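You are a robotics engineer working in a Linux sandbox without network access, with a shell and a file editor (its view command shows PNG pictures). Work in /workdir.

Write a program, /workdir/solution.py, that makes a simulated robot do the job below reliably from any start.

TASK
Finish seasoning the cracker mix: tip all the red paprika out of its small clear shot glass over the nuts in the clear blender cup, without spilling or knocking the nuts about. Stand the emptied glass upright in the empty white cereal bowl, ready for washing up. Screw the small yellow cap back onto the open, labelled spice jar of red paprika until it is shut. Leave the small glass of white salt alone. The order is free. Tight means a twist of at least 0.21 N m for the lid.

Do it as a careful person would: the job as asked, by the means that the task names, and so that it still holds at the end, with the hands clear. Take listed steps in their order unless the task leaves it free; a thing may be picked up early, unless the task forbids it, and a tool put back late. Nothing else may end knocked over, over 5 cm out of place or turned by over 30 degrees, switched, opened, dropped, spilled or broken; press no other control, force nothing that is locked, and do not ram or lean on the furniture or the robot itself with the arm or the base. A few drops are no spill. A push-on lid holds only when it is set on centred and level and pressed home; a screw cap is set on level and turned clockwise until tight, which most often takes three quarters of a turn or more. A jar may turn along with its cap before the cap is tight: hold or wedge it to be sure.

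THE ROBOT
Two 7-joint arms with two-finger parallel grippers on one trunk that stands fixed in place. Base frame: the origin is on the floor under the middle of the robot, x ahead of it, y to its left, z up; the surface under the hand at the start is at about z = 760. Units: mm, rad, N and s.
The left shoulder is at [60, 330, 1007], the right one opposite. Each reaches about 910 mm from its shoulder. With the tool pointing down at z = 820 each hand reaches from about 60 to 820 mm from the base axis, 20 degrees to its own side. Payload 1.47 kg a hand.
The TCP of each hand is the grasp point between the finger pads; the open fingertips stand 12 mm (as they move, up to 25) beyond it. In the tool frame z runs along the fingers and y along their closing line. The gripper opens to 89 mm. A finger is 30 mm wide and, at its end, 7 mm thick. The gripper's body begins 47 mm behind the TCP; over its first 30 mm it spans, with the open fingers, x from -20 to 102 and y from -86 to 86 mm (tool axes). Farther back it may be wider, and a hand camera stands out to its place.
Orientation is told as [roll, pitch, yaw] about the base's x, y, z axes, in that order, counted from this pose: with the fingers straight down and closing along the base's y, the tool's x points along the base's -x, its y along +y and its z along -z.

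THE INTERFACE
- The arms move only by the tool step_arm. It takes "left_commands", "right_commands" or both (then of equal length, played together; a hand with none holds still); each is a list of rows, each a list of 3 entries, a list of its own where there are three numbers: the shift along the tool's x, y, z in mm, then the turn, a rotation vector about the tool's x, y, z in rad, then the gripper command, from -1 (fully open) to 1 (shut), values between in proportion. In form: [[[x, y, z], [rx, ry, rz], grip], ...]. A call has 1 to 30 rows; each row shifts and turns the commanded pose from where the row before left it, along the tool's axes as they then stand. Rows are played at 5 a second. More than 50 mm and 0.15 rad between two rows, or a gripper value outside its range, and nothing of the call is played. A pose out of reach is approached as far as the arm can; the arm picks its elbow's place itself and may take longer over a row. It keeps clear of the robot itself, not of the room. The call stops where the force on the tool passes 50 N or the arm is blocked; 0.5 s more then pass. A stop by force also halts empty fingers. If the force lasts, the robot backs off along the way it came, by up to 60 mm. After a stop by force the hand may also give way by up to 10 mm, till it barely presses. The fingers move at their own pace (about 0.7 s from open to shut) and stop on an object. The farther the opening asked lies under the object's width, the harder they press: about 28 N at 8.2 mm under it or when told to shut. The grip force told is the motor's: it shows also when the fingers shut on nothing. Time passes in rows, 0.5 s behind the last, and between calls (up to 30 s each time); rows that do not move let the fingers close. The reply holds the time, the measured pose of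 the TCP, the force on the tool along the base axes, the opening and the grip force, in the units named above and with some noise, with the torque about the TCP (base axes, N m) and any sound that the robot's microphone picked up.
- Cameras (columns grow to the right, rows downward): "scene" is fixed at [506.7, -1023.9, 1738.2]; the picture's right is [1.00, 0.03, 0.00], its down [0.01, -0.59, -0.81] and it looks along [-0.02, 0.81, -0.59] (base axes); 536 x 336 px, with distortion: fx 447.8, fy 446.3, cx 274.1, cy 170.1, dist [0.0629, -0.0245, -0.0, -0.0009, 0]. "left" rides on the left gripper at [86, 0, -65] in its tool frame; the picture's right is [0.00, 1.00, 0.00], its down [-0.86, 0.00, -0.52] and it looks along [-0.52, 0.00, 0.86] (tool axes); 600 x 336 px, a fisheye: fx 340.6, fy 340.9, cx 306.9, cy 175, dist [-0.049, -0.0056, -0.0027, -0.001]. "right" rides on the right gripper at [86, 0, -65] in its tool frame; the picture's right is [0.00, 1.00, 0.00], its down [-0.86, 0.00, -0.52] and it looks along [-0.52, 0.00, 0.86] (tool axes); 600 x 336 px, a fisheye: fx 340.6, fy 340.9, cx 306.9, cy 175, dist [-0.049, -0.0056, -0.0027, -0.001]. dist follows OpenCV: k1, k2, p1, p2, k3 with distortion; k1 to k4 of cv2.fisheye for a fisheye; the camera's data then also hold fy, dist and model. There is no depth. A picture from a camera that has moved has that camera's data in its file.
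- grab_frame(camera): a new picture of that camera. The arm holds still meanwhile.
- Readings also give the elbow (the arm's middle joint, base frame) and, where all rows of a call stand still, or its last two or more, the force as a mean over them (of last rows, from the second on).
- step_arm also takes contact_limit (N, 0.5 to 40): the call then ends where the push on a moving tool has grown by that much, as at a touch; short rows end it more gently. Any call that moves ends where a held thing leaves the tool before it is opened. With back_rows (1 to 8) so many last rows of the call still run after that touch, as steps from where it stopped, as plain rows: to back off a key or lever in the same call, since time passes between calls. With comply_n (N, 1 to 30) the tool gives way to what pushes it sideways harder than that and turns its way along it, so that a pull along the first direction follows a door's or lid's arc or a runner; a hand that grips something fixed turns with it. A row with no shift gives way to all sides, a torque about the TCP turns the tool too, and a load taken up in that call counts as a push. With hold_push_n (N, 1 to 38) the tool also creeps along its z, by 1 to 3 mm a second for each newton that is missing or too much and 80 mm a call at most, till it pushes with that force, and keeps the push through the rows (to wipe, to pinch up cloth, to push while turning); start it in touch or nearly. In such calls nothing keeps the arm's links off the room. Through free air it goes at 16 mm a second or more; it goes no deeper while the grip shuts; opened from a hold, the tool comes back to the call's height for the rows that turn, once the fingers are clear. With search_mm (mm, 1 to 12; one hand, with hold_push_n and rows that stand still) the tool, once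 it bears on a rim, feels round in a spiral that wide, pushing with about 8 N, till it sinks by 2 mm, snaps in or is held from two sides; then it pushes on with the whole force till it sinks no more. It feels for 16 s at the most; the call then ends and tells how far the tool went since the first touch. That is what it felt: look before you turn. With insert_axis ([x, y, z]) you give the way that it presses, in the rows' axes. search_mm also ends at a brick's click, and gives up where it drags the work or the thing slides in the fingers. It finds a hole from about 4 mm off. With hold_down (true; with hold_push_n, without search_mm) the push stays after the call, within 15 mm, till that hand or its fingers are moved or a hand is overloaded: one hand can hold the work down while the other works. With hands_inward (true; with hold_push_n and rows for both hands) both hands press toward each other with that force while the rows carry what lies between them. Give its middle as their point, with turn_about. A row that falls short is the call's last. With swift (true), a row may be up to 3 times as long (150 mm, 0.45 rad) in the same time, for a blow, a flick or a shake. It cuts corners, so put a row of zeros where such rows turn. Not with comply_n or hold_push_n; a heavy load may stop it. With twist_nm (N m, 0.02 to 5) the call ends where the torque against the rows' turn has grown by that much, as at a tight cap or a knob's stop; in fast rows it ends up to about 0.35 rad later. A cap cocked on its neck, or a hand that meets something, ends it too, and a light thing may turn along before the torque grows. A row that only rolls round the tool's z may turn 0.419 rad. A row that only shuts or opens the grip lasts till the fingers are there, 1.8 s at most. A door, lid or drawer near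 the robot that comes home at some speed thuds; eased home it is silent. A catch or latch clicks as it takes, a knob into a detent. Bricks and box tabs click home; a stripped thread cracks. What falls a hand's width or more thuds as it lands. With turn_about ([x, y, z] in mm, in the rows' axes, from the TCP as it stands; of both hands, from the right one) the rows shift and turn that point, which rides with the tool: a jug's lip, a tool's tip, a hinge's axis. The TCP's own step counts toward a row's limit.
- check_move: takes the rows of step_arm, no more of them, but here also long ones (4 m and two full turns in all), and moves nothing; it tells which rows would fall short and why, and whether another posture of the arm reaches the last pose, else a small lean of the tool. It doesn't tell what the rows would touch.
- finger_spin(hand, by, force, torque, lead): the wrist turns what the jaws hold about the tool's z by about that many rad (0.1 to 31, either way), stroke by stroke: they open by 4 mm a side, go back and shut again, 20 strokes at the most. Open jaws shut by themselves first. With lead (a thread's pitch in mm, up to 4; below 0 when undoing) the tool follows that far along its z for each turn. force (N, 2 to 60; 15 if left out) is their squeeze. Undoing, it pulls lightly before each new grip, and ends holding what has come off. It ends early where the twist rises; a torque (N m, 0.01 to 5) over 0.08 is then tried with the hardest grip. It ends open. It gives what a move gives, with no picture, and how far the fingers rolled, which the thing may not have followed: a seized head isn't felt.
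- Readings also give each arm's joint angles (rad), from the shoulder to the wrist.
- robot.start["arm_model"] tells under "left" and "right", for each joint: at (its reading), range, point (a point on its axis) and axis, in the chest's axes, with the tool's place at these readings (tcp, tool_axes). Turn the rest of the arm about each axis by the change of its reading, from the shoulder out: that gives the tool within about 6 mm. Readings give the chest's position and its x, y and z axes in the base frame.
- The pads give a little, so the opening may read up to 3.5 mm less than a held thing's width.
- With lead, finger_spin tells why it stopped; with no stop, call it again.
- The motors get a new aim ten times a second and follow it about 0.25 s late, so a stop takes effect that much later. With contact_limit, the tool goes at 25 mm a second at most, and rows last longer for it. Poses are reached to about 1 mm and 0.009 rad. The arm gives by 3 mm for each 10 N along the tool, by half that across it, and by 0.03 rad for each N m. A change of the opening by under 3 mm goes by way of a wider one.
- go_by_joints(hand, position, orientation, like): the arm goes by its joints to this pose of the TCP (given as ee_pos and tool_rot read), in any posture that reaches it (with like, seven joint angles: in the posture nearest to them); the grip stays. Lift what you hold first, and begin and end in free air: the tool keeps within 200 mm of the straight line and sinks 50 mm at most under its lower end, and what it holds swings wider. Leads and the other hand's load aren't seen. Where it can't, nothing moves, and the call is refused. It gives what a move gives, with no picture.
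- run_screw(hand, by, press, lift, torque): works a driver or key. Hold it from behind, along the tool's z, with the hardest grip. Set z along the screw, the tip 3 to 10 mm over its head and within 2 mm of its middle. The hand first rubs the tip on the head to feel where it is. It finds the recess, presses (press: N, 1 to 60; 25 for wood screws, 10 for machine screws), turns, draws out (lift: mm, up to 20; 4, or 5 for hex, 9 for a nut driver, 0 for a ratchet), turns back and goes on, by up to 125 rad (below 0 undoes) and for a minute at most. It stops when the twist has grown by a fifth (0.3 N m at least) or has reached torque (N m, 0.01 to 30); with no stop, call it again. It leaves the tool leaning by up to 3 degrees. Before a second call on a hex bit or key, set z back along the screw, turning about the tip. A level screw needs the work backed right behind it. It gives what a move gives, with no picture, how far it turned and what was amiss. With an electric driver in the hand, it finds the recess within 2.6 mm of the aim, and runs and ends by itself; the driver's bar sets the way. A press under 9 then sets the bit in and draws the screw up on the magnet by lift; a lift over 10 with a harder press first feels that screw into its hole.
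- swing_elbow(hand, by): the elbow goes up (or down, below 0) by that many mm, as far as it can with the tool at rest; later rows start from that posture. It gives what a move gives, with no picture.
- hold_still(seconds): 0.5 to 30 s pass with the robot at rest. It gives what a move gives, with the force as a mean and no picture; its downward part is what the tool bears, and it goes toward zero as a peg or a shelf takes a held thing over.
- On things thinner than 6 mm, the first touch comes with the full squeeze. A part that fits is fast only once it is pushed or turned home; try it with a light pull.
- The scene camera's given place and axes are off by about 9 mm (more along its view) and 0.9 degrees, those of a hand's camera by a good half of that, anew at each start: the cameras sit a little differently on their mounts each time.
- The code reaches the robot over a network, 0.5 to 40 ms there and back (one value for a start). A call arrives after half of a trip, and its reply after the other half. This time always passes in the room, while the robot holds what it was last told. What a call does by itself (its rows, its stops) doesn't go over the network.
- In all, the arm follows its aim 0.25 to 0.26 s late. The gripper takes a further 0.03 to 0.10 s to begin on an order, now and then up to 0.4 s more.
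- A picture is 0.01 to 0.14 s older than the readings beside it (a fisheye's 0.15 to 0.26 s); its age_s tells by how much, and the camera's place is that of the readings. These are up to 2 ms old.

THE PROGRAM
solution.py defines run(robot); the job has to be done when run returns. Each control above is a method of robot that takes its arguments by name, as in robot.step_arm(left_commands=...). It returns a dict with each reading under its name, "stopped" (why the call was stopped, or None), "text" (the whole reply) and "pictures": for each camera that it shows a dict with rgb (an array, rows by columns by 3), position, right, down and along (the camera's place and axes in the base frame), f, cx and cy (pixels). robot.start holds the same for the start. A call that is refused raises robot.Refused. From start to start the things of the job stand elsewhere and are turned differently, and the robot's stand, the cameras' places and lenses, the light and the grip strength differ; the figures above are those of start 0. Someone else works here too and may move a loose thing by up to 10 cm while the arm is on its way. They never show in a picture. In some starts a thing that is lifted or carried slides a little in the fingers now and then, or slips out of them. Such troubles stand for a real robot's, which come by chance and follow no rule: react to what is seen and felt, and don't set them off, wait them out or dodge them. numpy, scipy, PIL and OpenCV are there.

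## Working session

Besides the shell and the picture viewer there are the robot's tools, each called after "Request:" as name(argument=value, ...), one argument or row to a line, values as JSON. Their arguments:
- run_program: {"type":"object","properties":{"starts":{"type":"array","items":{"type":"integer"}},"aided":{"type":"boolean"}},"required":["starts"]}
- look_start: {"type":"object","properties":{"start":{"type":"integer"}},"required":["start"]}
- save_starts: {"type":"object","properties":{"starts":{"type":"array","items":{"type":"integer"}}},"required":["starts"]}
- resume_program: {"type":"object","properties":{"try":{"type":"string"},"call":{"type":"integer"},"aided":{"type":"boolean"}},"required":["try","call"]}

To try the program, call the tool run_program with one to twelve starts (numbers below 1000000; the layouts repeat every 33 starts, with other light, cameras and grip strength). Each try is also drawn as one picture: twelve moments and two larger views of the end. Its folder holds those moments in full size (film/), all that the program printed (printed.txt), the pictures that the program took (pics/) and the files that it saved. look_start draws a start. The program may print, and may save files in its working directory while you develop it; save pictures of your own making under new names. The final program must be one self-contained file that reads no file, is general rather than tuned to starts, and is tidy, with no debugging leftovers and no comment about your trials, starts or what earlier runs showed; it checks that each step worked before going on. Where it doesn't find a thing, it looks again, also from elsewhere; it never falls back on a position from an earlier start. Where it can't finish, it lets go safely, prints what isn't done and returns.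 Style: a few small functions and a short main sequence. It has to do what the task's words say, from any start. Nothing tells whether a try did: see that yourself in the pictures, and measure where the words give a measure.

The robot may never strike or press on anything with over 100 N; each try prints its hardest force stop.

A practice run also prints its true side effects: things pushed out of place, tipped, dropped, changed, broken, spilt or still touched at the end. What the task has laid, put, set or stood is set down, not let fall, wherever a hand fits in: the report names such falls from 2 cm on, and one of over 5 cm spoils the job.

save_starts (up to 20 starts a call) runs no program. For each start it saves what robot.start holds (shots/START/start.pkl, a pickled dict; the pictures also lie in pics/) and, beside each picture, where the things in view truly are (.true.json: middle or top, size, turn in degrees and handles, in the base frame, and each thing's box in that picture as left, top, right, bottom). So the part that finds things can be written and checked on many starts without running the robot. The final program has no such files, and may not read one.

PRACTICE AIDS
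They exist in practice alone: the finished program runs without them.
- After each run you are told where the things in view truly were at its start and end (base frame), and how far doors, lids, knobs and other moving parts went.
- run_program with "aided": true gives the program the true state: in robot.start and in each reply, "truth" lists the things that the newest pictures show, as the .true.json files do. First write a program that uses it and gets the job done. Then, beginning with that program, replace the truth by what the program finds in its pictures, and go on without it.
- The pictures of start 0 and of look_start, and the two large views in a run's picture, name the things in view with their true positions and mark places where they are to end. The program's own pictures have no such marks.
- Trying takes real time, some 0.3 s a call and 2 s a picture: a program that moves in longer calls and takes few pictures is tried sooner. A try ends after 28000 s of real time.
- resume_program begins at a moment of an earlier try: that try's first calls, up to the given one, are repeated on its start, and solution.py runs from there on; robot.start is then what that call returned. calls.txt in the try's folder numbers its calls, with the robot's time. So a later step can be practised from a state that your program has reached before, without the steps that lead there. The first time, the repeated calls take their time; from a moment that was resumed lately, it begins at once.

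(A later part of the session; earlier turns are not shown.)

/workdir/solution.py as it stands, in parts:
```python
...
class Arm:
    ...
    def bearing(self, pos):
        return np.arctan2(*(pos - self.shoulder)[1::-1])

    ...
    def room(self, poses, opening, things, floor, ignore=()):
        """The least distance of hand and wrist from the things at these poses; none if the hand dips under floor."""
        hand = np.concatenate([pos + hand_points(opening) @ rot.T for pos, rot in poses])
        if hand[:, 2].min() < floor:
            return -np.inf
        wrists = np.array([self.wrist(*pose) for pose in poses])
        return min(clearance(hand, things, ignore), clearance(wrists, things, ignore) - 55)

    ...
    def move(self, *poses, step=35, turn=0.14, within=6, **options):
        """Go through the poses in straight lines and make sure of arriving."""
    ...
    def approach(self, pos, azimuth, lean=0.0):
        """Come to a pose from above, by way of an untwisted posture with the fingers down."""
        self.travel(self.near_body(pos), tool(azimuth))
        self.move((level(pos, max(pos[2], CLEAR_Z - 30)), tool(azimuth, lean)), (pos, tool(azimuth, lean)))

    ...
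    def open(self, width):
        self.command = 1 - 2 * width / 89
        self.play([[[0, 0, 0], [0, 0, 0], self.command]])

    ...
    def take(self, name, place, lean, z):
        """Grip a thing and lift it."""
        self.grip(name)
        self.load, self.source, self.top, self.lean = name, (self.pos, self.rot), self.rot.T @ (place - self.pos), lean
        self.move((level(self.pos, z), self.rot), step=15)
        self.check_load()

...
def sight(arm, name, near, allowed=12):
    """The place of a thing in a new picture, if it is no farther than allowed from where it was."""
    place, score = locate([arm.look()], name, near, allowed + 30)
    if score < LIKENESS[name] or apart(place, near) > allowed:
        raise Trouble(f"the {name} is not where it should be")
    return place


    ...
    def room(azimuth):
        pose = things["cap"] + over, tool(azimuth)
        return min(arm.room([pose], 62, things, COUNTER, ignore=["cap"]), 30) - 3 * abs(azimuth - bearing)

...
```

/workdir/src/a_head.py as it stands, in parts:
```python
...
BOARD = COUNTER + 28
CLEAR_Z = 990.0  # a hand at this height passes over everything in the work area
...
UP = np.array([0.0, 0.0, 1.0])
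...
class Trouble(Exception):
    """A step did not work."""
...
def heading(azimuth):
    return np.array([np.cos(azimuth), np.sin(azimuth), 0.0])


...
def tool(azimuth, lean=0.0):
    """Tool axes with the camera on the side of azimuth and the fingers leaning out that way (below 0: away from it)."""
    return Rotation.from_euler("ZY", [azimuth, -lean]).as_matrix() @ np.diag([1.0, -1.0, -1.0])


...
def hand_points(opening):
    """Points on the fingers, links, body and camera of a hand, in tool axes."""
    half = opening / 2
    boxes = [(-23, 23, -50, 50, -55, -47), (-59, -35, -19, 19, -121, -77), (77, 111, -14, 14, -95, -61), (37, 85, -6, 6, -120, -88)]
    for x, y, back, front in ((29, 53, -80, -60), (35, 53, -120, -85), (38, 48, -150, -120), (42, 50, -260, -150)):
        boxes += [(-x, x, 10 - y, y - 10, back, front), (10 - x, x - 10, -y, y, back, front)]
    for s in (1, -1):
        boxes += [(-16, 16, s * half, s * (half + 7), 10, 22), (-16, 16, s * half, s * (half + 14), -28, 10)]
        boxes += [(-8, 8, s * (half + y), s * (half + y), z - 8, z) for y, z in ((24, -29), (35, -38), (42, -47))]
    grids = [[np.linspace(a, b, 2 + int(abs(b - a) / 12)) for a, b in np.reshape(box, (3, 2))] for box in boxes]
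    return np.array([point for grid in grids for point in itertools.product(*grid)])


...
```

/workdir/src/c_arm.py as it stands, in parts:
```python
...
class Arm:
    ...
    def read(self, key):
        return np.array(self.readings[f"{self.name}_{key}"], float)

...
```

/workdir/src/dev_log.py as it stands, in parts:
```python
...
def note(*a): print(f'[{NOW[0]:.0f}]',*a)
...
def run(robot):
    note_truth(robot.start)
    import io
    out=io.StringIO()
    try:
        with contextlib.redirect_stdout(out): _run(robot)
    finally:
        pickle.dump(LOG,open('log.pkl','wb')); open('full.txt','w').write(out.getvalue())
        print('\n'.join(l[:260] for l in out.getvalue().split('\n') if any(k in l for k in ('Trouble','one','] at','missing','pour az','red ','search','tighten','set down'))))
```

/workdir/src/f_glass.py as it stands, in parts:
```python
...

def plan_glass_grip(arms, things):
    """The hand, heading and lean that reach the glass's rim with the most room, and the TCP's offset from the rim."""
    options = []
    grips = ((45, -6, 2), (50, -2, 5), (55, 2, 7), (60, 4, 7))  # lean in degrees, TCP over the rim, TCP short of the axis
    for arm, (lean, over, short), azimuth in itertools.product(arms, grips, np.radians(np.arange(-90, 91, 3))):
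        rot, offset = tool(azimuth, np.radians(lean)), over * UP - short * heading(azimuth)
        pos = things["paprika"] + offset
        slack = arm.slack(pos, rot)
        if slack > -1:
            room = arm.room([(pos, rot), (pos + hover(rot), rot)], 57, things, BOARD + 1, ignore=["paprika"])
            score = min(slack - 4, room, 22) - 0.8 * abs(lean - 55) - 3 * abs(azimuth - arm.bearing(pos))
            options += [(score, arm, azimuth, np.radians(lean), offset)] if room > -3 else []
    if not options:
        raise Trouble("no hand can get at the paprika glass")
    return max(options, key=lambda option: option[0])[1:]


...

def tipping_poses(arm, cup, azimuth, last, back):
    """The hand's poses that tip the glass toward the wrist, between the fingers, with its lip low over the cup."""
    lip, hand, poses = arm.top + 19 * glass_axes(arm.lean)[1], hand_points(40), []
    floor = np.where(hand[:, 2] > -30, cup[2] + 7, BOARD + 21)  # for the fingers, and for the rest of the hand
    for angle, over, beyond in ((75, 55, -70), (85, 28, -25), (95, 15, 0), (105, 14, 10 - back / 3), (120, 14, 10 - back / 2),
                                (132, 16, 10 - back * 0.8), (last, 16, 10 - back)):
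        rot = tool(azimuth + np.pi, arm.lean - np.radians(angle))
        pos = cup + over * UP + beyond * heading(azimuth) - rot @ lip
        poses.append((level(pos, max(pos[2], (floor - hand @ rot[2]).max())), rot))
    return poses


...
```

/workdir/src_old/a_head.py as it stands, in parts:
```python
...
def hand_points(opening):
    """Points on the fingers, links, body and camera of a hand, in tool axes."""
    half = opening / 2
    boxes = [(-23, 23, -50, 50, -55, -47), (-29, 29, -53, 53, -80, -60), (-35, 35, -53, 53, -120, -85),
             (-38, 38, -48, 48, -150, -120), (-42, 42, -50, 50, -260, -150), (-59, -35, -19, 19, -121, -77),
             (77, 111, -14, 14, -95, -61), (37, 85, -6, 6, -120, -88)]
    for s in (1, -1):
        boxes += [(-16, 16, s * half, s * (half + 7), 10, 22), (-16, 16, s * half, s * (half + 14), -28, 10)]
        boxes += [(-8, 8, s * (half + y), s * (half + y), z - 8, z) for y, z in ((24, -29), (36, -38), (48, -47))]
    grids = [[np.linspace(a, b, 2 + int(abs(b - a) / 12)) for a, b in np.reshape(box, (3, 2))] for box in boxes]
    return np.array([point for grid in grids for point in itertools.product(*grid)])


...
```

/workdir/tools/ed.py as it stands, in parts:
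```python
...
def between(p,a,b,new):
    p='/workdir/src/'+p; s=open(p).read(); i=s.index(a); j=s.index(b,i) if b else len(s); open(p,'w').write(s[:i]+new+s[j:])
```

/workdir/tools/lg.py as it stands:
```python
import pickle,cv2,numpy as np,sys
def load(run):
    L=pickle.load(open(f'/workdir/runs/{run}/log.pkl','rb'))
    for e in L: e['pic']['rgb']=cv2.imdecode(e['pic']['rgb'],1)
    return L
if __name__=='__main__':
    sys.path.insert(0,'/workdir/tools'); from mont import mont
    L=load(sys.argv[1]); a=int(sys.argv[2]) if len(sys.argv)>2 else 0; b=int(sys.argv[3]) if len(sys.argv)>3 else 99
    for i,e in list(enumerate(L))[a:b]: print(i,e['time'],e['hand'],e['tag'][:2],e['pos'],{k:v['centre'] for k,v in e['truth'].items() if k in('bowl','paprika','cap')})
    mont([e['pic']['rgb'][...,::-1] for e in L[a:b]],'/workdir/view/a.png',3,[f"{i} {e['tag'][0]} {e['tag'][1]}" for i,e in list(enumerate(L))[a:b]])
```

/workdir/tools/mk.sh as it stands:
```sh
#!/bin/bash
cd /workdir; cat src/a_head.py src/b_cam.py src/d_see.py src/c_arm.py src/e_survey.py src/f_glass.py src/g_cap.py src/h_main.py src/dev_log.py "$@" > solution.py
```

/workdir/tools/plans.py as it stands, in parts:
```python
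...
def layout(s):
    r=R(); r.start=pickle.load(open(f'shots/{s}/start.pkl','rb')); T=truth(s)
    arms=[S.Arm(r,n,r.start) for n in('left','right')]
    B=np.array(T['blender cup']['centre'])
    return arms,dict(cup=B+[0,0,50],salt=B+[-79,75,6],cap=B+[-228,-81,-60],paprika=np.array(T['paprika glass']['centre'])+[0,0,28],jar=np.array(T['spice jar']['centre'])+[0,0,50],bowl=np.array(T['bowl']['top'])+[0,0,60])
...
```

```bash
cd /workdir; python3 - <<'E'
import sys; sys.path.insert(0,'tools'); from ed import *
sub('a_head.py','((24, -29), (35, -38), (42, -47))','((24, -29), (36, -38), (48, -47))')
p='f_glass.py'
between(p,'def plan_glass_grip','def tipping_poses','''def gripping_poses(glass, azimuth, lean, over, short):
    """The hand where its camera looks into the glass, straight over the grip, and at the grip on the rim."""
    pos, rot = glass + over * UP - short * heading(azimuth), tool(azimuth, np.radians(lean))
    return [(pos + 55 * UP - 37 * heading(azimuth), rot), (pos + 50 * UP, rot), (pos, rot)]


def plan_glass_grip(arms, things):
    """The arm and the grip that reach the glass with the most room."""
    options = []
    grips = ((45, -6, 2), (50, -2, 5), (55, 2, 7), (60, 4, 7))  # lean in degrees, TCP over the rim, TCP short of the axis
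    for arm, azimuth, grip in itertools.product(arms, np.radians(np.arange(-90, 91, 3)), grips):
        poses = gripping_poses(things["paprika"], azimuth, *grip)
        slack = arm.slack(*poses[2])
        if slack > -1 and (room := arm.room(poses, 54, things, BOARD + 1, ignore=["paprika"])) > -1:
            score = min(slack, room, 22) - 0.8 * abs(grip[0] - 55) - 3 * abs(azimuth - arm.bearing(poses[2][0]))
            options.append((score, arm, (azimuth, *grip)))
    if not options:
        raise Trouble("no hand can get at the paprika glass")
    return max(options, key=lambda option: option[0])[1:]


def pick_glass(arms, things):
    """Grip the glass by its rim and lift it; tell the arm."""
    arm, grip = plan_glass_grip(arms, things)
    azimuth, lean = grip[0], np.radians(grip[1])
    note("grip", arm.name, np.degrees(azimuth).round(), grip[1:])
    arm.open(54)
    arm.approach(gripping_poses(things["paprika"], *grip)[0][0] + 90 * UP - 30 * heading(azimuth), azimuth, lean)
    things["paprika"] = sight(arm, "paprika", things["paprika"])
    arm.move(gripping_poses(things["paprika"], *grip)[0], step=25, within=1.5)
    things["paprika"] = sight(arm, "paprika", things["paprika"], allowed=5)
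    arm.move(*gripping_poses(things["paprika"], *grip)[1:], step=10, within=1, contact_limit=8)
    arm.take("paprika", things["paprika"], lean, CLEAR_Z - 20)
    return arm


''')
sub('dev_log.py',"('Trouble','one','] at','missing','pour az','red ','search','tighten','set down')","('Trouble','one','] at','missing')")
E
cat > tools/plan0.py <<'E'
import sys; sys.path[:0]=['/workdir','/workdir/tools']
import solution as S, numpy as np,time
from plans import layout
rng=np.random.default_rng(0)
for s in [0]*6+[2]*3+list(range(1,33)):
    arms,th=layout(s); th['cup']=th['cup']+[3,-2,0]+np.r_[rng.normal(0,1.5,2),0]; th['paprika']=th['paprika']+np.r_[rng.normal(0,1.5,2),0]; t=time.time()
    a,g=S.plan_glass_grip(arms,th); P=S.gripping_poses(th['paprika'],*g); P.append(((P[0][0]+P[1][0])/2,P[0][1]))
    print(s,f"{a.name[0]} az {np.degrees(g[0]):4.0f} lean {g[1]} slack {a.slack(*P[2]):4.0f} gap {a.room(P,54,th,789,['paprika']):3.0f}",end=' || ')
E
tools/mk.sh; python3 tools/plan0.py; python3 tools/mock.py 0 | tail -2
```

```text
0 l az  -51 lean 55 slack    2 gap   1 || 0 l az  -48 lean 55 slack    7 gap   2 || 0 l az  -51 lean 55 slack    4 gap   1 || 0 l az  -51 lean 55 slack    5 gap   2 || 0 l az  -51 lean 55 slack    3 gap   2 || 0 l az  -54 lean 60 slack    3 gap   1 || 2 l az  -69 lean 55 slack   63 gap   4 || 2 l az  -69 lean 55 slack   64 gap   6 || 2 l az  -72 lean 55 slack   53 gap   7 || 1 l az  -81 lean 55 slack  130 gap  22 || 2 l az  -72 lean 55 slack   51 gap  10 || 3 l az  -90 lean 55 slack   93 gap  18 || 4 l az  -51 lean 55 slack   66 gap  24 || 5 r az   27 lean 55 slack  135 gap  25 || 6 l az  -63 lean 55 slack   20 gap  17 || 7 r az   42 lean 55 slack  174 gap  22 || 8 r az   18 lean 55 slack    8 gap  12 || 9 r az   87 lean 55 slack   28 gap  21 || 10 l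 az  -90 lean 55 slack   37 gap  18 || 11 l az  -15 lean 55 slack  232 gap  23 || 12 r az   69 lean 55 slack   17 gap  18 || 13 r az   45 lean 55 slack  172 gap  23 || 14 r az   18 lean 55 slack  125 gap  23 || 15 l az  -30 lean 55 slack  213 gap  23 || 16 r az   18 lean 55 slack   12 gap  14 || 17 l az  -30 lean 55 slack  165 gap  22 || 18 r az   33 lean 55 slack   62 gap  24 || 19 r az   33 lean 55 slack  145 gap  23 || 20 r az   21 lean 55 slack   42 gap  33 || 21 r az   39 lean 55 slack  122 gap  24 || 22 r az   21 lean 55 slack  109 gap  38 || 23 l az  -84 lean 55 slack   27 gap  19 || 24 l az  -75 lean 55 slack  100 gap  22 || 25 l az  -81 lean 55 slack   20 gap  10 || 26 l az  -72 lean 55 slack   62 gap  22 || 27 r az   33 lean 55 slack   29 gap  22 || 28 l az   -9 lean 55 slack  178 gap  24 || 29 r az   27 lean 55 slack  125 gap  24 || 30 r az   21 lean 55 slack  112 gap  25 || 31 l az  -45 lean 55 slack  125 gap  26 || 32 r az   48 lean 55 slack  106 gap  26 || Done
```

```bash
cd /workdir; python3 - <<'E'
import sys; sys.path.insert(0,'tools'); from ed import *
sub('f_glass.py','ignore=["paprika"])) > -1:','ignore=["paprika"])) > -5:')
E
tools/mk.sh; cat > tools/rep.py <<'E'
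"""one line per run: grips, slides, checks"""
import sys,glob,re
for d in sorted(glob.glob('/workdir/runs/'+sys.argv[1]+'*')):
    try: L=open(d+'/full.txt').read().split('\n')
    except OSError: continue
    g=lambda k:[l.split(k,1)[1].strip() for l in L if k in l]
    def tr(n): return ' '.join('(%.0f,%.0f)'%tuple(float(x) for x in re.search(r'true \[(.*?)\]',l).group(1).split()[::2]) for l in g('held '+n) if 'true' in l)
    sc=re.findall(r"'(\w+)': \(([\d.]+)",' '.join(g('] found')[:1]))
    print(d.split('/')[-1],'jar',dict(sc).get('jar'),'cup',dict(sc).get('cup'),'|',*g('] grip'),'|',tr('paprika'),'|',*g('pour az'),'red',*g('] red'),'|',tr('cap'),'srch' if g('] search') else '','|',*[x.split()[0] for x in g('turned')],*[x.split(']')[0].split()[-1] for x in g('tighten')],L[-2][:30])
E
python3 tools/rep.py 020
```

```text
020_start132 jar 0.28 cup 0.37 | | (-19,24) (-19,24) (-19,24) (-20,25) | 150 0 35.0 red 0.0000 | (-0,18) (0,17) (1,17)  | 254.0 0.34 Done
020_start136 jar 0.32 cup 0.4 | |  | red | (-1,27) (-1,27) (1,16)  | 255.0 0.33 Not done: tip the paprika over
020_start144 jar 0.3 cup 0.38 | | (-20,24) (-20,24) (-21,24) (-20,24) | 150 0 -35.0 red 0.0000 | (-1,17) (-1,17) (-0,18) srch | 254.0 0.35 Done
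020_start145 jar 0.26 cup 0.32 | | (-20,23) (-20,24) (-21,24) (-21,24) | 150 0 -35.0 red 0.0000 | (-2,17) (-2,17) (0,17) srch | 254.0 0.32 Done
020_start147 jar 0.28 cup 0.39 | | (-20,24) (-20,25) (-20,25) (-20,24) | 150 0 35.0 red 0.0000 | (-1,17) (-0,17) (1,17)  | 254.0 0.34 Done
020_start149 jar 0.31 cup 0.38 | | (-20,25) (-20,25) (-18,26) (-17,27) | 150 0 35.0 red 0.0000 | (1,18) (-1,22) (1,17)  | 254.0 0.34 Done
020_start150 jar 0.25 cup 0.37 | | (-19,24) (-19,24) (-19,24) (-19,24) | 150 0 -35.0 red 0.0000 | (1,17) (1,17) (1,17) srch | 254.0 0.35 Done
020_start151 jar 0.33 cup 0.36 | | (-19,24) (-19,24) (-19,24) (-19,24) | 150 9 -35.0 red 0.0000 | (-1,16) (-1,16) (-1,17) srch | 254.0 0.34 Done
020_start153 jar 0.33 cup 0.41 | | (-19,25) (-20,24) (-19,24) (-19,25) | 150 0 -35.0 red 0.0000 | (-0,17) (0,17) (1,17)  | 253.0 0.32 Done
020_start154 jar 0.24 cup 0.37 | | (-20,23) (-21,24) (-18,27) (-17,27) | 150 0 -35.0 red 0.0000 | (-1,17) (-0,28) (0,17) srch | 253.0 0.34 Done
020_start155 jar 0.25 cup 0.37 | | (-20,24) (-20,25) (-20,25) (-20,25) | 150 0 35.0 red 0.0000 | (1,16) (1,17) (-0,16) srch | 254.0 0.31 Done
020_start158 jar 0.3 cup 0.35 | | (-21,24) (-22,25) (-22,25) (-20,26) | 150 0 35.0 red 0.0000 | (-1,14) (-2,11) (0,18) srch | 253.0 0.33 Done
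```

Request:
run_program(
  starts=[165,169,192,193,194,195,196,197,166,168,170,171],
  aided=true,
)

```text
start 165: the program ran to its end; ended at 272 s after 179 calls; force stops 0; side effects: none; picture: runs/022_start165/film.png
truly, at the start (base frame, mm): paprika glass middle [894.0, 123.0, 788.0], turned -108.0 degrees; blender cup middle [748.0, 101.0, 838.0], turned -90.0 degrees; bowl top [387.0, -163.0, 768.0], turned -133.0 degrees; spice jar middle [333.0, 167.0, 810.0], turned -51.0 degrees; cereal bowl middle [387.0, -163.0, 794.0], turned -133.0 degrees; lid middle [520.0, 20.0, 769.0], turned -90.0 degrees
truly, at the end (base frame, mm): paprika glass middle [385.0, -163.0, 796.0], turned -112.0 degrees; blender cup middle [748.0, 101.0, 838.0], turned -90.0 degrees; bowl top [387.0, -163.0, 768.0], turned -133.0 degrees; spice jar middle [333.0, 167.0, 810.0], turned -51.0 degrees; lid middle [333.0, 167.0, 855.0], turned 86.0 degrees; blender beater middle [660.0, 520.0, 788.0], turned to -0.0 degrees (shut 0.0, open 360.0)
truly, parts that move: blender beater turns from 0 (shut) to 360 (open) degrees: -0 at the start, -0 to -0 on the way, -0 at the end; blender switch turns from 0 (shut) to 60 (open) degrees: 0 at the start, 0 to 0 on the way, 0 at the end; pulse button slides from 0 (shut) to 3 (open) mm: -0 at the start, -0 to -0 on the way, -0 at the end
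[206] search [ 0.75  1.5  10.9 ] 5.892678522887309 stopped in row 5 (left hand): it sank and bears again, or is held from two sides; the commanded pose is now the measured one
Done

start 169: the program ran to its end; ended at 270 s after 176 calls; force stops 0; side effects: none; picture: runs/022_start169/film.png
truly, at the start (base frame, mm): paprika glass middle [835.0, 145.0, 816.0], turned -15.0 degrees; blender cup middle [748.0, 51.0, 838.0], turned -90.0 degrees; bowl top [389.0, -234.0, 768.0], turned -39.0 degrees; spice jar middle [487.0, 257.0, 810.0], turned 2.0 degrees; cereal bowl middle [389.0, -234.0, 794.0], turned -39.0 degrees
truly, at the end (base frame, mm): paprika glass middle [388.0, -230.0, 796.0], turned -27.0 degrees; blender cup middle [748.0, 51.0, 838.0], turned -90.0 degrees; bowl top [389.0, -234.0, 768.0], turned -39.0 degrees; spice jar middle [487.0, 257.0, 810.0], turned 1.0 degrees; lid middle [487.0, 257.0, 855.0], turned 83.0 degrees; cereal bowl middle [389.0, -234.0, 794.0], turned -39.0 degrees
truly, parts that move: blender beater turns from 0 (shut) to 360 (open) degrees: -0 at the start, -0 to -0 on the way, -0 at the end; pulse button slides from 0 (shut) to 3 (open) mm: -0 at the start, -0 to -0 on the way, -0 at the end; blender switch turns from 0 (shut) to 60 (open) degrees: 0 at the start, 0 to 0 on the way, 0 at the end
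Done

start 192: the program ran to its end; ended at 278 s after 178 calls; force stops 0; side effects: none; picture: runs/022_start192/film.png
truly, at the start (base frame, mm): paprika glass middle [848.0, 17.0, 788.0], turned 20.0 degrees; blender cup middle [698.0, 101.0, 838.0], turned -90.0 degrees; bowl top [318.0, -139.0, 768.0], turned 15.0 degrees; spice jar middle [382.0, 221.0, 810.0], turned 4.0 degrees
truly, at the end (base frame, mm): paprika glass middle [321.0, -133.0, 796.0], turned -71.0 degrees; blender cup middle [698.0, 101.0, 838.0], turned -90.0 degrees; bowl top [318.0, -139.0, 768.0], turned 15.0 degrees; spice jar middle [382.0, 221.0, 810.0], turned 4.0 degrees; lid middle [382.0, 221.0, 855.0], turned -172.0 degrees; blender beater middle [610.0, 520.0, 788.0], turned to -0.0 degrees (shut 0.0, open 360.0); black blender lid middle [610.0, 520.0, 783.0], turned -70.0 degrees
truly, parts that move: blender beater turns from 0 (shut) to 360 (open) degrees: -0 at the start, -0 to -0 on the way, -0 at the end; dehydrator heat dial turns from 0 (shut) to 300 (open) degrees: 0 at the start, 0 to 0 on the way, 0 at the end; blender switch turns from 0 (shut) to 60 (open) degrees: 0 at the start, 0 to 0 on the way, 0 at the end
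Done

start 193: the program ran to its end; ended at 272 s after 179 calls; force stops 0; side effects: none; picture: runs/022_start193/film.png
truly, at the start (base frame, mm): paprika glass middle [774.0, 241.0, 816.0], turned 81.0 degrees; blender cup middle [698.0, 101.0, 838.0], turned -90.0 degrees; bowl top [370.0, -344.0, 768.0], turned -137.0 degrees; spice jar middle [430.0, 126.0, 810.0], turned 144.0 degrees; lid middle [470.0, 20.0, 769.0], turned -90.0 degrees
truly, at the end (base frame, mm): paprika glass middle [368.0, -340.0, 796.0], turned 27.0 degrees; blender cup middle [698.0, 101.0, 838.0], turned -90.0 degrees; bowl top [370.0, -344.0, 768.0], turned -137.0 degrees; spice jar middle [431.0, 126.0, 810.0], turned 144.0 degrees; cereal bowl middle [370.0, -344.0, 794.0], turned -137.0 degrees; blender beater middle [610.0, 520.0, 788.0], turned to -0.0 degrees (shut 0.0, open 360.0); black blender lid middle [610.0, 520.0, 783.0], turned -70.0 degrees
truly, parts that move: blender beater turns from 0 (shut) to 360 (open) degrees: -0 at the start, -0 to -0 on the way, -0 at the end; dehydrator heat dial turns from 0 (shut) to 300 (open) degrees: 0 at the start, 0 to 0 on the way, 0 at the end
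Done

start 194: the program ran to its end; ended at 289 s after 176 calls; force stops 0; side effects: none; picture: runs/022_start194/film.png
truly, at the start (base frame, mm): paprika glass middle [768.0, -25.0, 816.0], turned -69.0 degrees; blender cup middle [698.0, 101.0, 838.0], turned -90.0 degrees; bowl top [355.0, -180.0, 768.0], turned -80.0 degrees; spice jar middle [342.0, 6.0, 810.0], turned -15.0 degrees; cereal bowl middle [355.0, -180.0, 794.0], turned -80.0 degrees
truly, at the end (base frame, mm): paprika glass middle [353.0, -182.0, 796.0], turned -147.0 degrees; blender cup middle [698.0, 101.0, 838.0], turned -90.0 degrees; bowl top [355.0, -180.0, 768.0], turned -80.0 degrees; spice jar middle [342.0, 4.0, 810.0], turned -15.0 degrees; blender beater middle [610.0, 520.0, 788.0], turned to -0.0 degrees (shut 0.0, open 360.0); black blender lid middle [610.0, 520.0, 783.0], turned -70.0 degrees
truly, parts that move: blender beater turns from 0 (shut) to 360 (open) degrees: -0 at the start, -0 to -0 on the way, -0 at the end; dehydrator heat dial turns from 0 (shut) to 300 (open) degrees: 0 at the start, 0 to 0 on the way, 0 at the end
[220] search [ 0.5  -2.05 20.8 ] 3.220538180094991 None
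Done

start 195: the program ran to its end; ended at 276 s after 180 calls; force stops 0; side effects: none; picture: runs/022_start195/film.png
truly, at the start (base frame, mm): paprika glass middle [785.0, -30.0, 816.0], turned 4.0 degrees; blender cup middle [698.0, 101.0, 838.0], turned -90.0 degrees; bowl top [389.0, -258.0, 768.0], turned 151.0 degrees; spice jar middle [342.0, -54.0, 810.0], turned -19.0 degrees; cereal bowl middle [389.0, -258.0, 794.0], turned 151.0 degrees
truly, at the end (base frame, mm): paprika glass middle [387.0, -260.0, 796.0], turned 64.0 degrees; blender cup middle [698.0, 101.0, 838.0], turned -90.0 degrees; bowl top [389.0, -258.0, 768.0], turned 151.0 degrees; spice jar middle [342.0, -54.0, 810.0], turned -19.0 degrees; cereal bowl middle [389.0, -258.0, 794.0], turned 151.0 degrees; blender beater middle [610.0, 520.0, 788.0], turned to -0.0 degrees (shut 0.0, open 360.0); black blender lid middle [610.0, 520.0, 783.0], turned -70.0 degrees
truly, parts that move: blender beater turns from 0 (shut) to 360 (open) degrees: -0 at the start, -0 to -0 on the way, -0 at the end; dehydrator heat dial turns from 0 (shut) to 300 (open) degrees: 0 at the start, 0 to 0 on the way, 0 at the end; dehydrator door turns from 0 (shut) to 125 (open) degrees: 0 at the start, 0 to 0 on the way, 0 at the end
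[207] search [-0.3   1.05  7.7 ] 4.577118135282149 stopped in row 5 (right hand): it sank and bears again, or is held from two sides; the commanded pose is now the measured one
Done

start 196: the program ran to its end; ended at 273 s after 183 calls; force stops 0; side effects: none; picture: runs/022_start196/film.png
truly, at the start (base frame, mm): paprika glass middle [790.0, 155.0, 816.0], turned 28.0 degrees; blender cup middle [698.0, 51.0, 838.0], turned -90.0 degrees; bowl top [390.0, -383.0, 768.0], turned -170.0 degrees; spice jar middle [399.0, 318.0, 810.0], turned 22.0 degrees; lid middle [470.0, -30.0, 769.0], turned -90.0 degrees; macadamia nut middle [670.0, 29.0, 861.0], turned 117.0 degrees; macadamia nut middle [668.0, 53.0, 867.0], turned 6.0 degrees
truly, at the end (base frame, mm): paprika glass middle [392.0, -381.0, 796.0], turned 7.0 degrees; blender cup middle [698.0, 51.0, 838.0], turned -90.0 degrees; bowl top [390.0, -383.0, 768.0], turned -170.0 degrees; spice jar middle [399.0, 319.0, 810.0], turned 22.0 degrees; lid middle [399.0, 319.0, 855.0], turned 175.0 degrees; cereal bowl middle [390.0, -383.0, 794.0], turned -170.0 degrees; blender beater middle [610.0, 470.0, 788.0], turned to -0.0 degrees (shut 0.0, open 360.0); black blender lid middle [610.0, 470.0, 783.0], turned -70.0 degrees; wooden spatula middle [570.0, 740.0, 766.0], turned -82.0 degrees; sponge middle [575.0, -335.0, 776.0]
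truly, parts that move: blender beater turns from 0 (shut) to 360 (open) degrees: -0 at the start, -0 to -0 on the way, -0 at the end; pulse button slides from 0 (shut) to 3 (open) mm: -0 at the start, -0 to -0 on the way, -0 at the end; blender switch turns from 0 (shut) to 60 (open) degrees: 0 at the start, 0 to 0 on the way, 0 at the end
Done

start 197: the program ran to its end; ended at 367 s after 236 calls; force stops 0; side effects: none; picture: runs/022_start197/film.png
truly, at the start (base frame, mm): paprika glass middle [784.0, -50.0, 816.0], turned 117.0 degrees; blender cup middle [698.0, 51.0, 838.0], turned -90.0 degrees; bowl top [404.0, -410.0, 768.0], turned -108.0 degrees; spice jar middle [371.0, 81.0, 810.0], turned -128.0 degrees
truly, at the end (base frame, mm): paprika glass middle [404.0, -406.0, 796.0], turned 136.0 degrees; blender cup middle [698.0, 51.0, 838.0], turned -90.0 degrees; bowl top [404.0, -410.0, 768.0], turned -108.0 degrees; spice jar middle [371.0, 79.0, 810.0], turned -130.0 degrees; cereal bowl middle [404.0, -410.0, 794.0], turned -108.0 degrees; blender beater middle [610.0, 470.0, 788.0], turned to -0.0 degrees (shut 0.0, open 360.0); black blender lid middle [610.0, 470.0, 783.0], turned -70.0 degrees; wooden spatula middle [570.0, 740.0, 766.0], turned -82.0 degrees; sponge middle [575.0, -335.0, 776.0]
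truly, parts that move: blender beater turns from 0 (shut) to 360 (open) degrees: -0 at the start, -0 to -0 on the way, -0 at the end; dehydrator heat dial turns from 0 (shut) to 300 (open) degrees: 0 at the start, 0 to 0 on the way, 0 at the end; dehydrator door turns from 0 (shut) to 125 (open) degrees: 0 at the start, 0 to 0 on the way, 0 at the end; pulse button slides from 0 (shut) to 3 (open) mm: -0 at the start, -0 to -0 on the way, -0 at the end
Trouble: the right arm was stopped: stopped in row 8 (right hand): the held thing left the tool; the commanded pose is now the measured one
[93] at ['season:833', 'pick_glass:565', 'take:471', 'move:415'] ["right joints allow a turn about the tool's z of: [4.712, -3.142]", 'stopped in row 8 (right hand): the held thing left the tool; the commanded pose is now the measured one']
Done

start 166: the program ran to its end; ended at 276 s after 180 calls; force stops 0; side effects: none; picture: runs/022_start166/film.png
truly, at the start (base frame, mm): paprika glass middle [662.0, 289.0, 816.0], turned 32.0 degrees; blender cup middle [698.0, 151.0, 838.0], turned -90.0 degrees; bowl top [436.0, -64.0, 768.0], turned 113.0 degrees; spice jar middle [495.0, 187.0, 810.0], turned 161.0 degrees; cereal bowl middle [436.0, -64.0, 794.0], turned 113.0 degrees; lid middle [470.0, 70.0, 769.0], turned -90.0 degrees
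truly, at the end (base frame, mm): paprika glass middle [438.0, -62.0, 796.0], turned 89.0 degrees; blender cup middle [698.0, 151.0, 838.0], turned -90.0 degrees; bowl top [436.0, -64.0, 768.0], turned 113.0 degrees; spice jar middle [495.0, 186.0, 810.0], turned 162.0 degrees; blender beater middle [610.0, 570.0, 788.0], turned to -0.0 degrees (shut 0.0, open 360.0); black blender lid middle [610.0, 570.0, 783.0], turned -70.0 degrees
truly, parts that move: blender beater turns from 0 (shut) to 360 (open) degrees: -0 at the start, -0 to -0 on the way, -0 at the end; dehydrator heat dial turns from 0 (shut) to 300 (open) degrees: 0 at the start, 0 to 0 on the way, 0 at the end
[209] search [-1.65 -1.4  14.  ] 5.701236017577116 stopped in row 5 (left hand): it sank and bears again, or is held from two sides; the commanded pose is now the measured one
Done

start 168: the program ran to its end; ended at 288 s after 184 calls; force stops 0; side effects: none; picture: runs/022_start168/film.png
truly, at the start (base frame, mm): paprika glass middle [689.0, 152.0, 816.0], turned 9.0 degrees; blender cup middle [698.0, 51.0, 838.0], turned -90.0 degrees; bowl top [377.0, -360.0, 768.0], turned 19.0 degrees; spice jar middle [300.0, 71.0, 810.0], turned 60.0 degrees; macadamia nut middle [668.0, 53.0, 867.0], turned 6.0 degrees; macadamia nut middle [674.0, 69.0, 865.0], turned 160.0 degrees; salt glass middle [619.0, 126.0, 816.0], turned -90.0 degrees; lid middle [470.0, -30.0, 769.0], turned -90.0 degrees; macadamia nut middle [670.0, 29.0, 861.0], turned 117.0 degrees
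truly, at the end (base frame, mm): paprika glass middle [377.0, -359.0, 796.0], turned 39.0 degrees; blender cup middle [698.0, 51.0, 838.0], turned -90.0 degrees; bowl top [377.0, -360.0, 768.0], turned 19.0 degrees; spice jar middle [300.0, 69.0, 810.0], turned 59.0 degrees; cereal bowl middle [377.0, -360.0, 794.0], turned 19.0 degrees; blender beater middle [610.0, 470.0, 788.0], turned to -0.0 degrees (shut 0.0, open 360.0); black blender lid middle [610.0, 470.0, 783.0], turned -70.0 degrees; wooden spatula middle [570.0, 740.0, 766.0], turned -82.0 degrees; sponge middle [575.0, -335.0, 776.0]
truly, parts that move: blender beater turns from 0 (shut) to 360 (open) degrees: -0 at the start, -0 to -0 on the way, -0 at the end
Done

start 170: the program ran to its end; ended at 285 s after 180 calls; force stops 0; side effects: none; picture: runs/022_start170/film.png
truly, at the start (base frame, mm): paprika glass middle [759.0, -26.0, 816.0], turned -7.0 degrees; blender cup middle [698.0, 101.0, 838.0], turned -90.0 degrees; bowl top [386.0, -327.0, 768.0], turned -101.0 degrees; spice jar middle [300.0, 328.0, 810.0], turned -157.0 degrees
truly, at the end (base frame, mm): paprika glass middle [388.0, -330.0, 796.0], turned 42.0 degrees; blender cup middle [698.0, 101.0, 838.0], turned -90.0 degrees; bowl top [386.0, -327.0, 768.0], turned -101.0 degrees; spice jar middle [301.0, 329.0, 810.0], turned -158.0 degrees; lid middle [301.0, 329.0, 855.0], turned -176.0 degrees; cereal bowl middle [386.0, -327.0, 794.0], turned -101.0 degrees; blender beater middle [610.0, 520.0, 788.0], turned to -0.0 degrees (shut 0.0, open 360.0); black blender lid middle [610.0, 520.0, 783.0], turned -70.0 degrees
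truly, parts that move: blender beater turns from 0 (shut) to 360 (open) degrees: -0 at the start, -0 to -0 on the way, -0 at the end; dehydrator heat dial turns from 0 (shut) to 300 (open) degrees: 0 at the start, 0 to 0 on the way, 0 at the end; pulse button slides from 0 (shut) to 3 (open) mm: -0 at the start, -0 to -0 on the way, -0 at the end; blender switch turns from 0 (shut) to 60 (open) degrees: 0 at the start, 0 to 0 on the way, 0 at the end
[215] search [-2.6  2.7 14.8] 7.517765406425724 stopped in row 5 (left hand): it sank and bears again, or is held from two sides; the commanded pose is now the measured one
Done

start 171: the program ran to its end; ended at 279 s after 180 calls; force stops 0; side effects: none; picture: runs/022_start171/film.png
truly, at the start (base frame, mm): paprika glass middle [848.0, 86.0, 788.0], turned 138.0 degrees; blender cup middle [698.0, 51.0, 838.0], turned -90.0 degrees; bowl top [336.0, -184.0, 768.0], turned -30.0 degrees; spice jar middle [409.0, 233.0, 810.0], turned 47.0 degrees
truly, at the end (base frame, mm): paprika glass middle [338.0, -182.0, 796.0], turned 145.0 degrees; blender cup middle [698.0, 51.0, 838.0], turned -90.0 degrees; bowl top [336.0, -184.0, 768.0], turned -30.0 degrees; spice jar middle [409.0, 233.0, 810.0], turned 46.0 degrees; lid middle [409.0, 233.0, 855.0], turned -176.0 degrees; blender beater middle [610.0, 470.0, 788.0], turned to -0.0 degrees (shut 0.0, open 360.0); black blender lid middle [610.0, 470.0, 783.0], turned -70.0 degrees; wooden spatula middle [570.0, 740.0, 766.0], turned -82.0 degrees; sponge middle [575.0, -335.0, 776.0]
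truly, parts that move: blender beater turns from 0 (shut) to 360 (open) degrees: -0 at the start, -0 to -0 on the way, -0 at the end; kitchen scale tare button slides from 0 (shut) to 2 (open) mm: -0 at the start, -0 to -0 on the way, -0 at the end; pulse button slides from 0 (shut) to 3 (open) mm: -0 at the start, -0 to -0 on the way, -0 at the end; blender switch turns from 0 (shut) to 60 (open) degrees: 0 at the start, 0 to 0 on the way, 0 at the end
Done
```

```bash
cd /workdir; python3 tools/rep.py 022; cut -c1-420 runs/022_start197/full.txt | head -14; grep -A12 "seat_cap'" runs/022_start194/full.txt | cut -c1-200;  python3 tools/lg.py 022_start197 12 27 >/dev/null
```

```text
022_start165 jar 0.29 cup 0.36 | left -51.0 (55, 2, 7) | (-30,31) (-31,31) (-25,34) (-24,34) | 150 9 35.0 red 0.0001 | (-1,17) (-1,13) (0,17) srch | 254.0 0.31 Done
022_start166 jar 0.21 cup 0.35 | left -87.0 (55, 2, 7) | (-20,25) (-20,25) (-19,25) (-20,26) | 150 0 35.0 red 0.0000 | (1,16) (1,17) (1,17) srch | 254.0 0.34 Done
022_start168 jar 0.32 cup 0.35 | left -90.0 (55, 2, 7) | (-20,25) (-20,25) (-20,25) (-19,24) | 150 0 35.0 red 0.0000 | (0,18) (1,17) (1,17)  | 254.0 0.3 Done
022_start169 jar 0.3 cup 0.37 | left -48.0 (55, 2, 7) | (-19,23) (-20,24) (-20,24) (-20,24) | 150 0 35.0 red 0.0000 | (-2,15) (-1,15) (-1,17)  | 254.0 0.36 Done
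022_start170 jar 0.2 cup 0.38 | right 27.0 (55, 2, 7) | (-19,23) (-20,24) (-20,23) (-19,24) | 150 0 -35.0 red 0.0002 | (-2,17) (-2,17) (-0,17) srch | 254.0 0.3 Done
022_start171 jar 0.3 cup 0.36 | left -63.0 (55, 2, 7) | (-19,24) (-19,24) (-17,25) (-17,26) | 150 0 35.0 red 0.0000 | (1,17) (-0,27) (0,17)  | 254.0 0.34 Done
022_start192 jar 0.27 cup 0.35 | right 33.0 (55, 2, 7) | (-20,25) (-20,25) (-20,26) (-20,26) | 150 0 -35.0 red 0.0000 | (0,18) (-0,14) (0,17)  | 254.0 0.31 Done
022_start193 jar 0.32 cup 0.39 | left -6.0 (55, 2, 7) | (-20,25) (-20,24) (-20,24) (-20,24) | 150 0 35.0 red 0.0000 | (-0,16) (-0,16) (0,18)  | 254.0 0.33 Done
022_start194 jar 0.3 cup 0.38 | right 27.0 (55, 2, 7) | (-19,25) (-19,24) (-18,24) (-18,24) | 150 0 -35.0 red 0.0000 | (-1,17) (0,26) (-1,17) srch | 253.0 0.32 Done
022_start195 jar 0.28 cup 0.39 | right 24.0 (55, 2, 7) | (-20,24) (-20,24) (-20,24) (-19,24) | 150 9 -35.0 red 0.0000 | (-0,17) (0,10) (2,17) srch | 252.0 0.34 Done
022_start196 jar 0.29 cup 0.35 | left -39.0 (55, 2, 7) | (-20,23) (-19,23) (-19,23) (-19,23) | 150 0 35.0 red 0.0000 | (-1,16) (-1,16) (0,17)  | 253.0 0.36 Done
022_start197 jar 0.35 cup 0.4 | right 45.0 (55, 2, 7) right 48.0 (55, 2, 7) | (-19,23) (-19,24) (-18,24) (-19,24) | 150 0 -35.0 red 0.0000 | (-1,17) (-1,17) (1,17)  | 253.0 0.31 Done
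[58] found {'cap': (0.71, [0.0, -0.5, 0.0]), 'bowl': (0.56, [0.0, 1.5, 0.0]), 'cup': (0.4, [4.5, -2.0, 0.0]), 'salt': (0.43, [-0.5, -0.5, 0.0]), 'paprika': (0.43, [-0.5, -1.5, 0.0]), 'jar': (0.35, [-1.5, -0.5, 0.0])}
[58] grip right 45.0 (55, 2, 7)
[80] #12 locate paprika ['sight', 'pick_glass'] score 0.34 shift 0.5 err [-0.5 -1. ]
[84] #13 locate paprika ['sight', 'pick_glass'] score 0.33 shift 0.0 err [-0.5 -1. ]
Trouble: the right arm was stopped: stopped in row 8 (right hand): the held thing left the tool; the commanded pose is now the measured one
[93] at ['season:833', 'pick_glass:565', 'take:471', 'move:415'] ["right joints allow a turn about the tool's z of: [4.712, -3.142]", 'stopped in row 8 (right hand): the held thing left the tool; the commanded pose is now the measured one']
[93] [(array([ 319.7,  539.8, 1079.8]), array(88.9), array([-0.69, -0.48,  0.01,  2.17,  0.  ,  1.46, -0.  ])), (array([778.9, -55.2, 931. ]), array(0.), array([ 0.03,  0.73,  0.44,  1.5 ,  1.02,  0.18, -1.49]))] {'paprika': ([784.0, -48.0, 816.0], 0), 'cup': ([698.0, 51.0, 838.0], 0), 'bowl': ([404.0, -410.0, 794], 0), 'jar': ([371.0, 81.0, 810.0], 0), 'salt': ([619.0, 126.0, 816.0], 0), 'cap': ([470.0, -30.0, 769.0
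[150] found {'cap': (0.71, [0.0, -0.5, 0.0]), 'bowl': (0.57, [1.5, 0.0, 0.0]), 'cup': (0.42, [4.5, -2.0, 0.0]), 'salt': (0.46, [-0.5, -0.5, 0.0]), 'paprika': (0.42, [-0.5, -0.5, 0.0]), 'jar': (0.37, [1.5, -0.5, 0.0])}
[150] grip right 48.0 (55, 2, 7)
[169] #26 locate paprika ['sight', 'pick_glass'] score 0.28 shift 1.0 err [-0.5 -1.5]
[171] #27 locate paprika ['sight', 'pick_glass'] score 0.32 shift 0.5 err [-0.5 -2. ]
[180] #28 held paprika centre [-20.19   0.    22.7 ] lean 55 true [-19.21  -0.13  23.16] tilt 1 tool 55
[184] #29 locate cup ['sight', 'pour'] score 0.58 shift 2.8 err [ 2.5 -4. ]
[186] #30 held paprika centre [-20.11   0.    22.81] lean 55 true [-19.25  -0.42  24.11] tilt 23 tool 33
[195] #29 locate jar ['sight', 'seat_cap'] score 0.28 shift 1.5 err [-0.5  0. ]
[197] #30 held cap centre [ 0.92  0.   26.59] lean -0 true [ 0.39  0.14 26.3 ] tilt 1 tool 0
[203] touch [-0.7  -0.25 32.4 ] 14.814414264292168
[220] search [ 0.5  -2.05 20.8 ] 3.220538180094991 None
[263] #31 held cap centre [ 0.09  0.   18.16] lean -2 true [-0.51 -0.17 17.2 ] tilt 0 tool 0
[263] turned 253.0 3.0340916646383675 -0.02833333333333335
[274] tighten -0.0 [0.   0.24 0.24 0.3  0.32] [-0.04  0.    0.33] [-0.06  0.   -0.31]
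[284] #32 locate cap ['sight', 'close_jar'] score 0.54 shift 2.2 err [-1.5 -0.5]
Done
```

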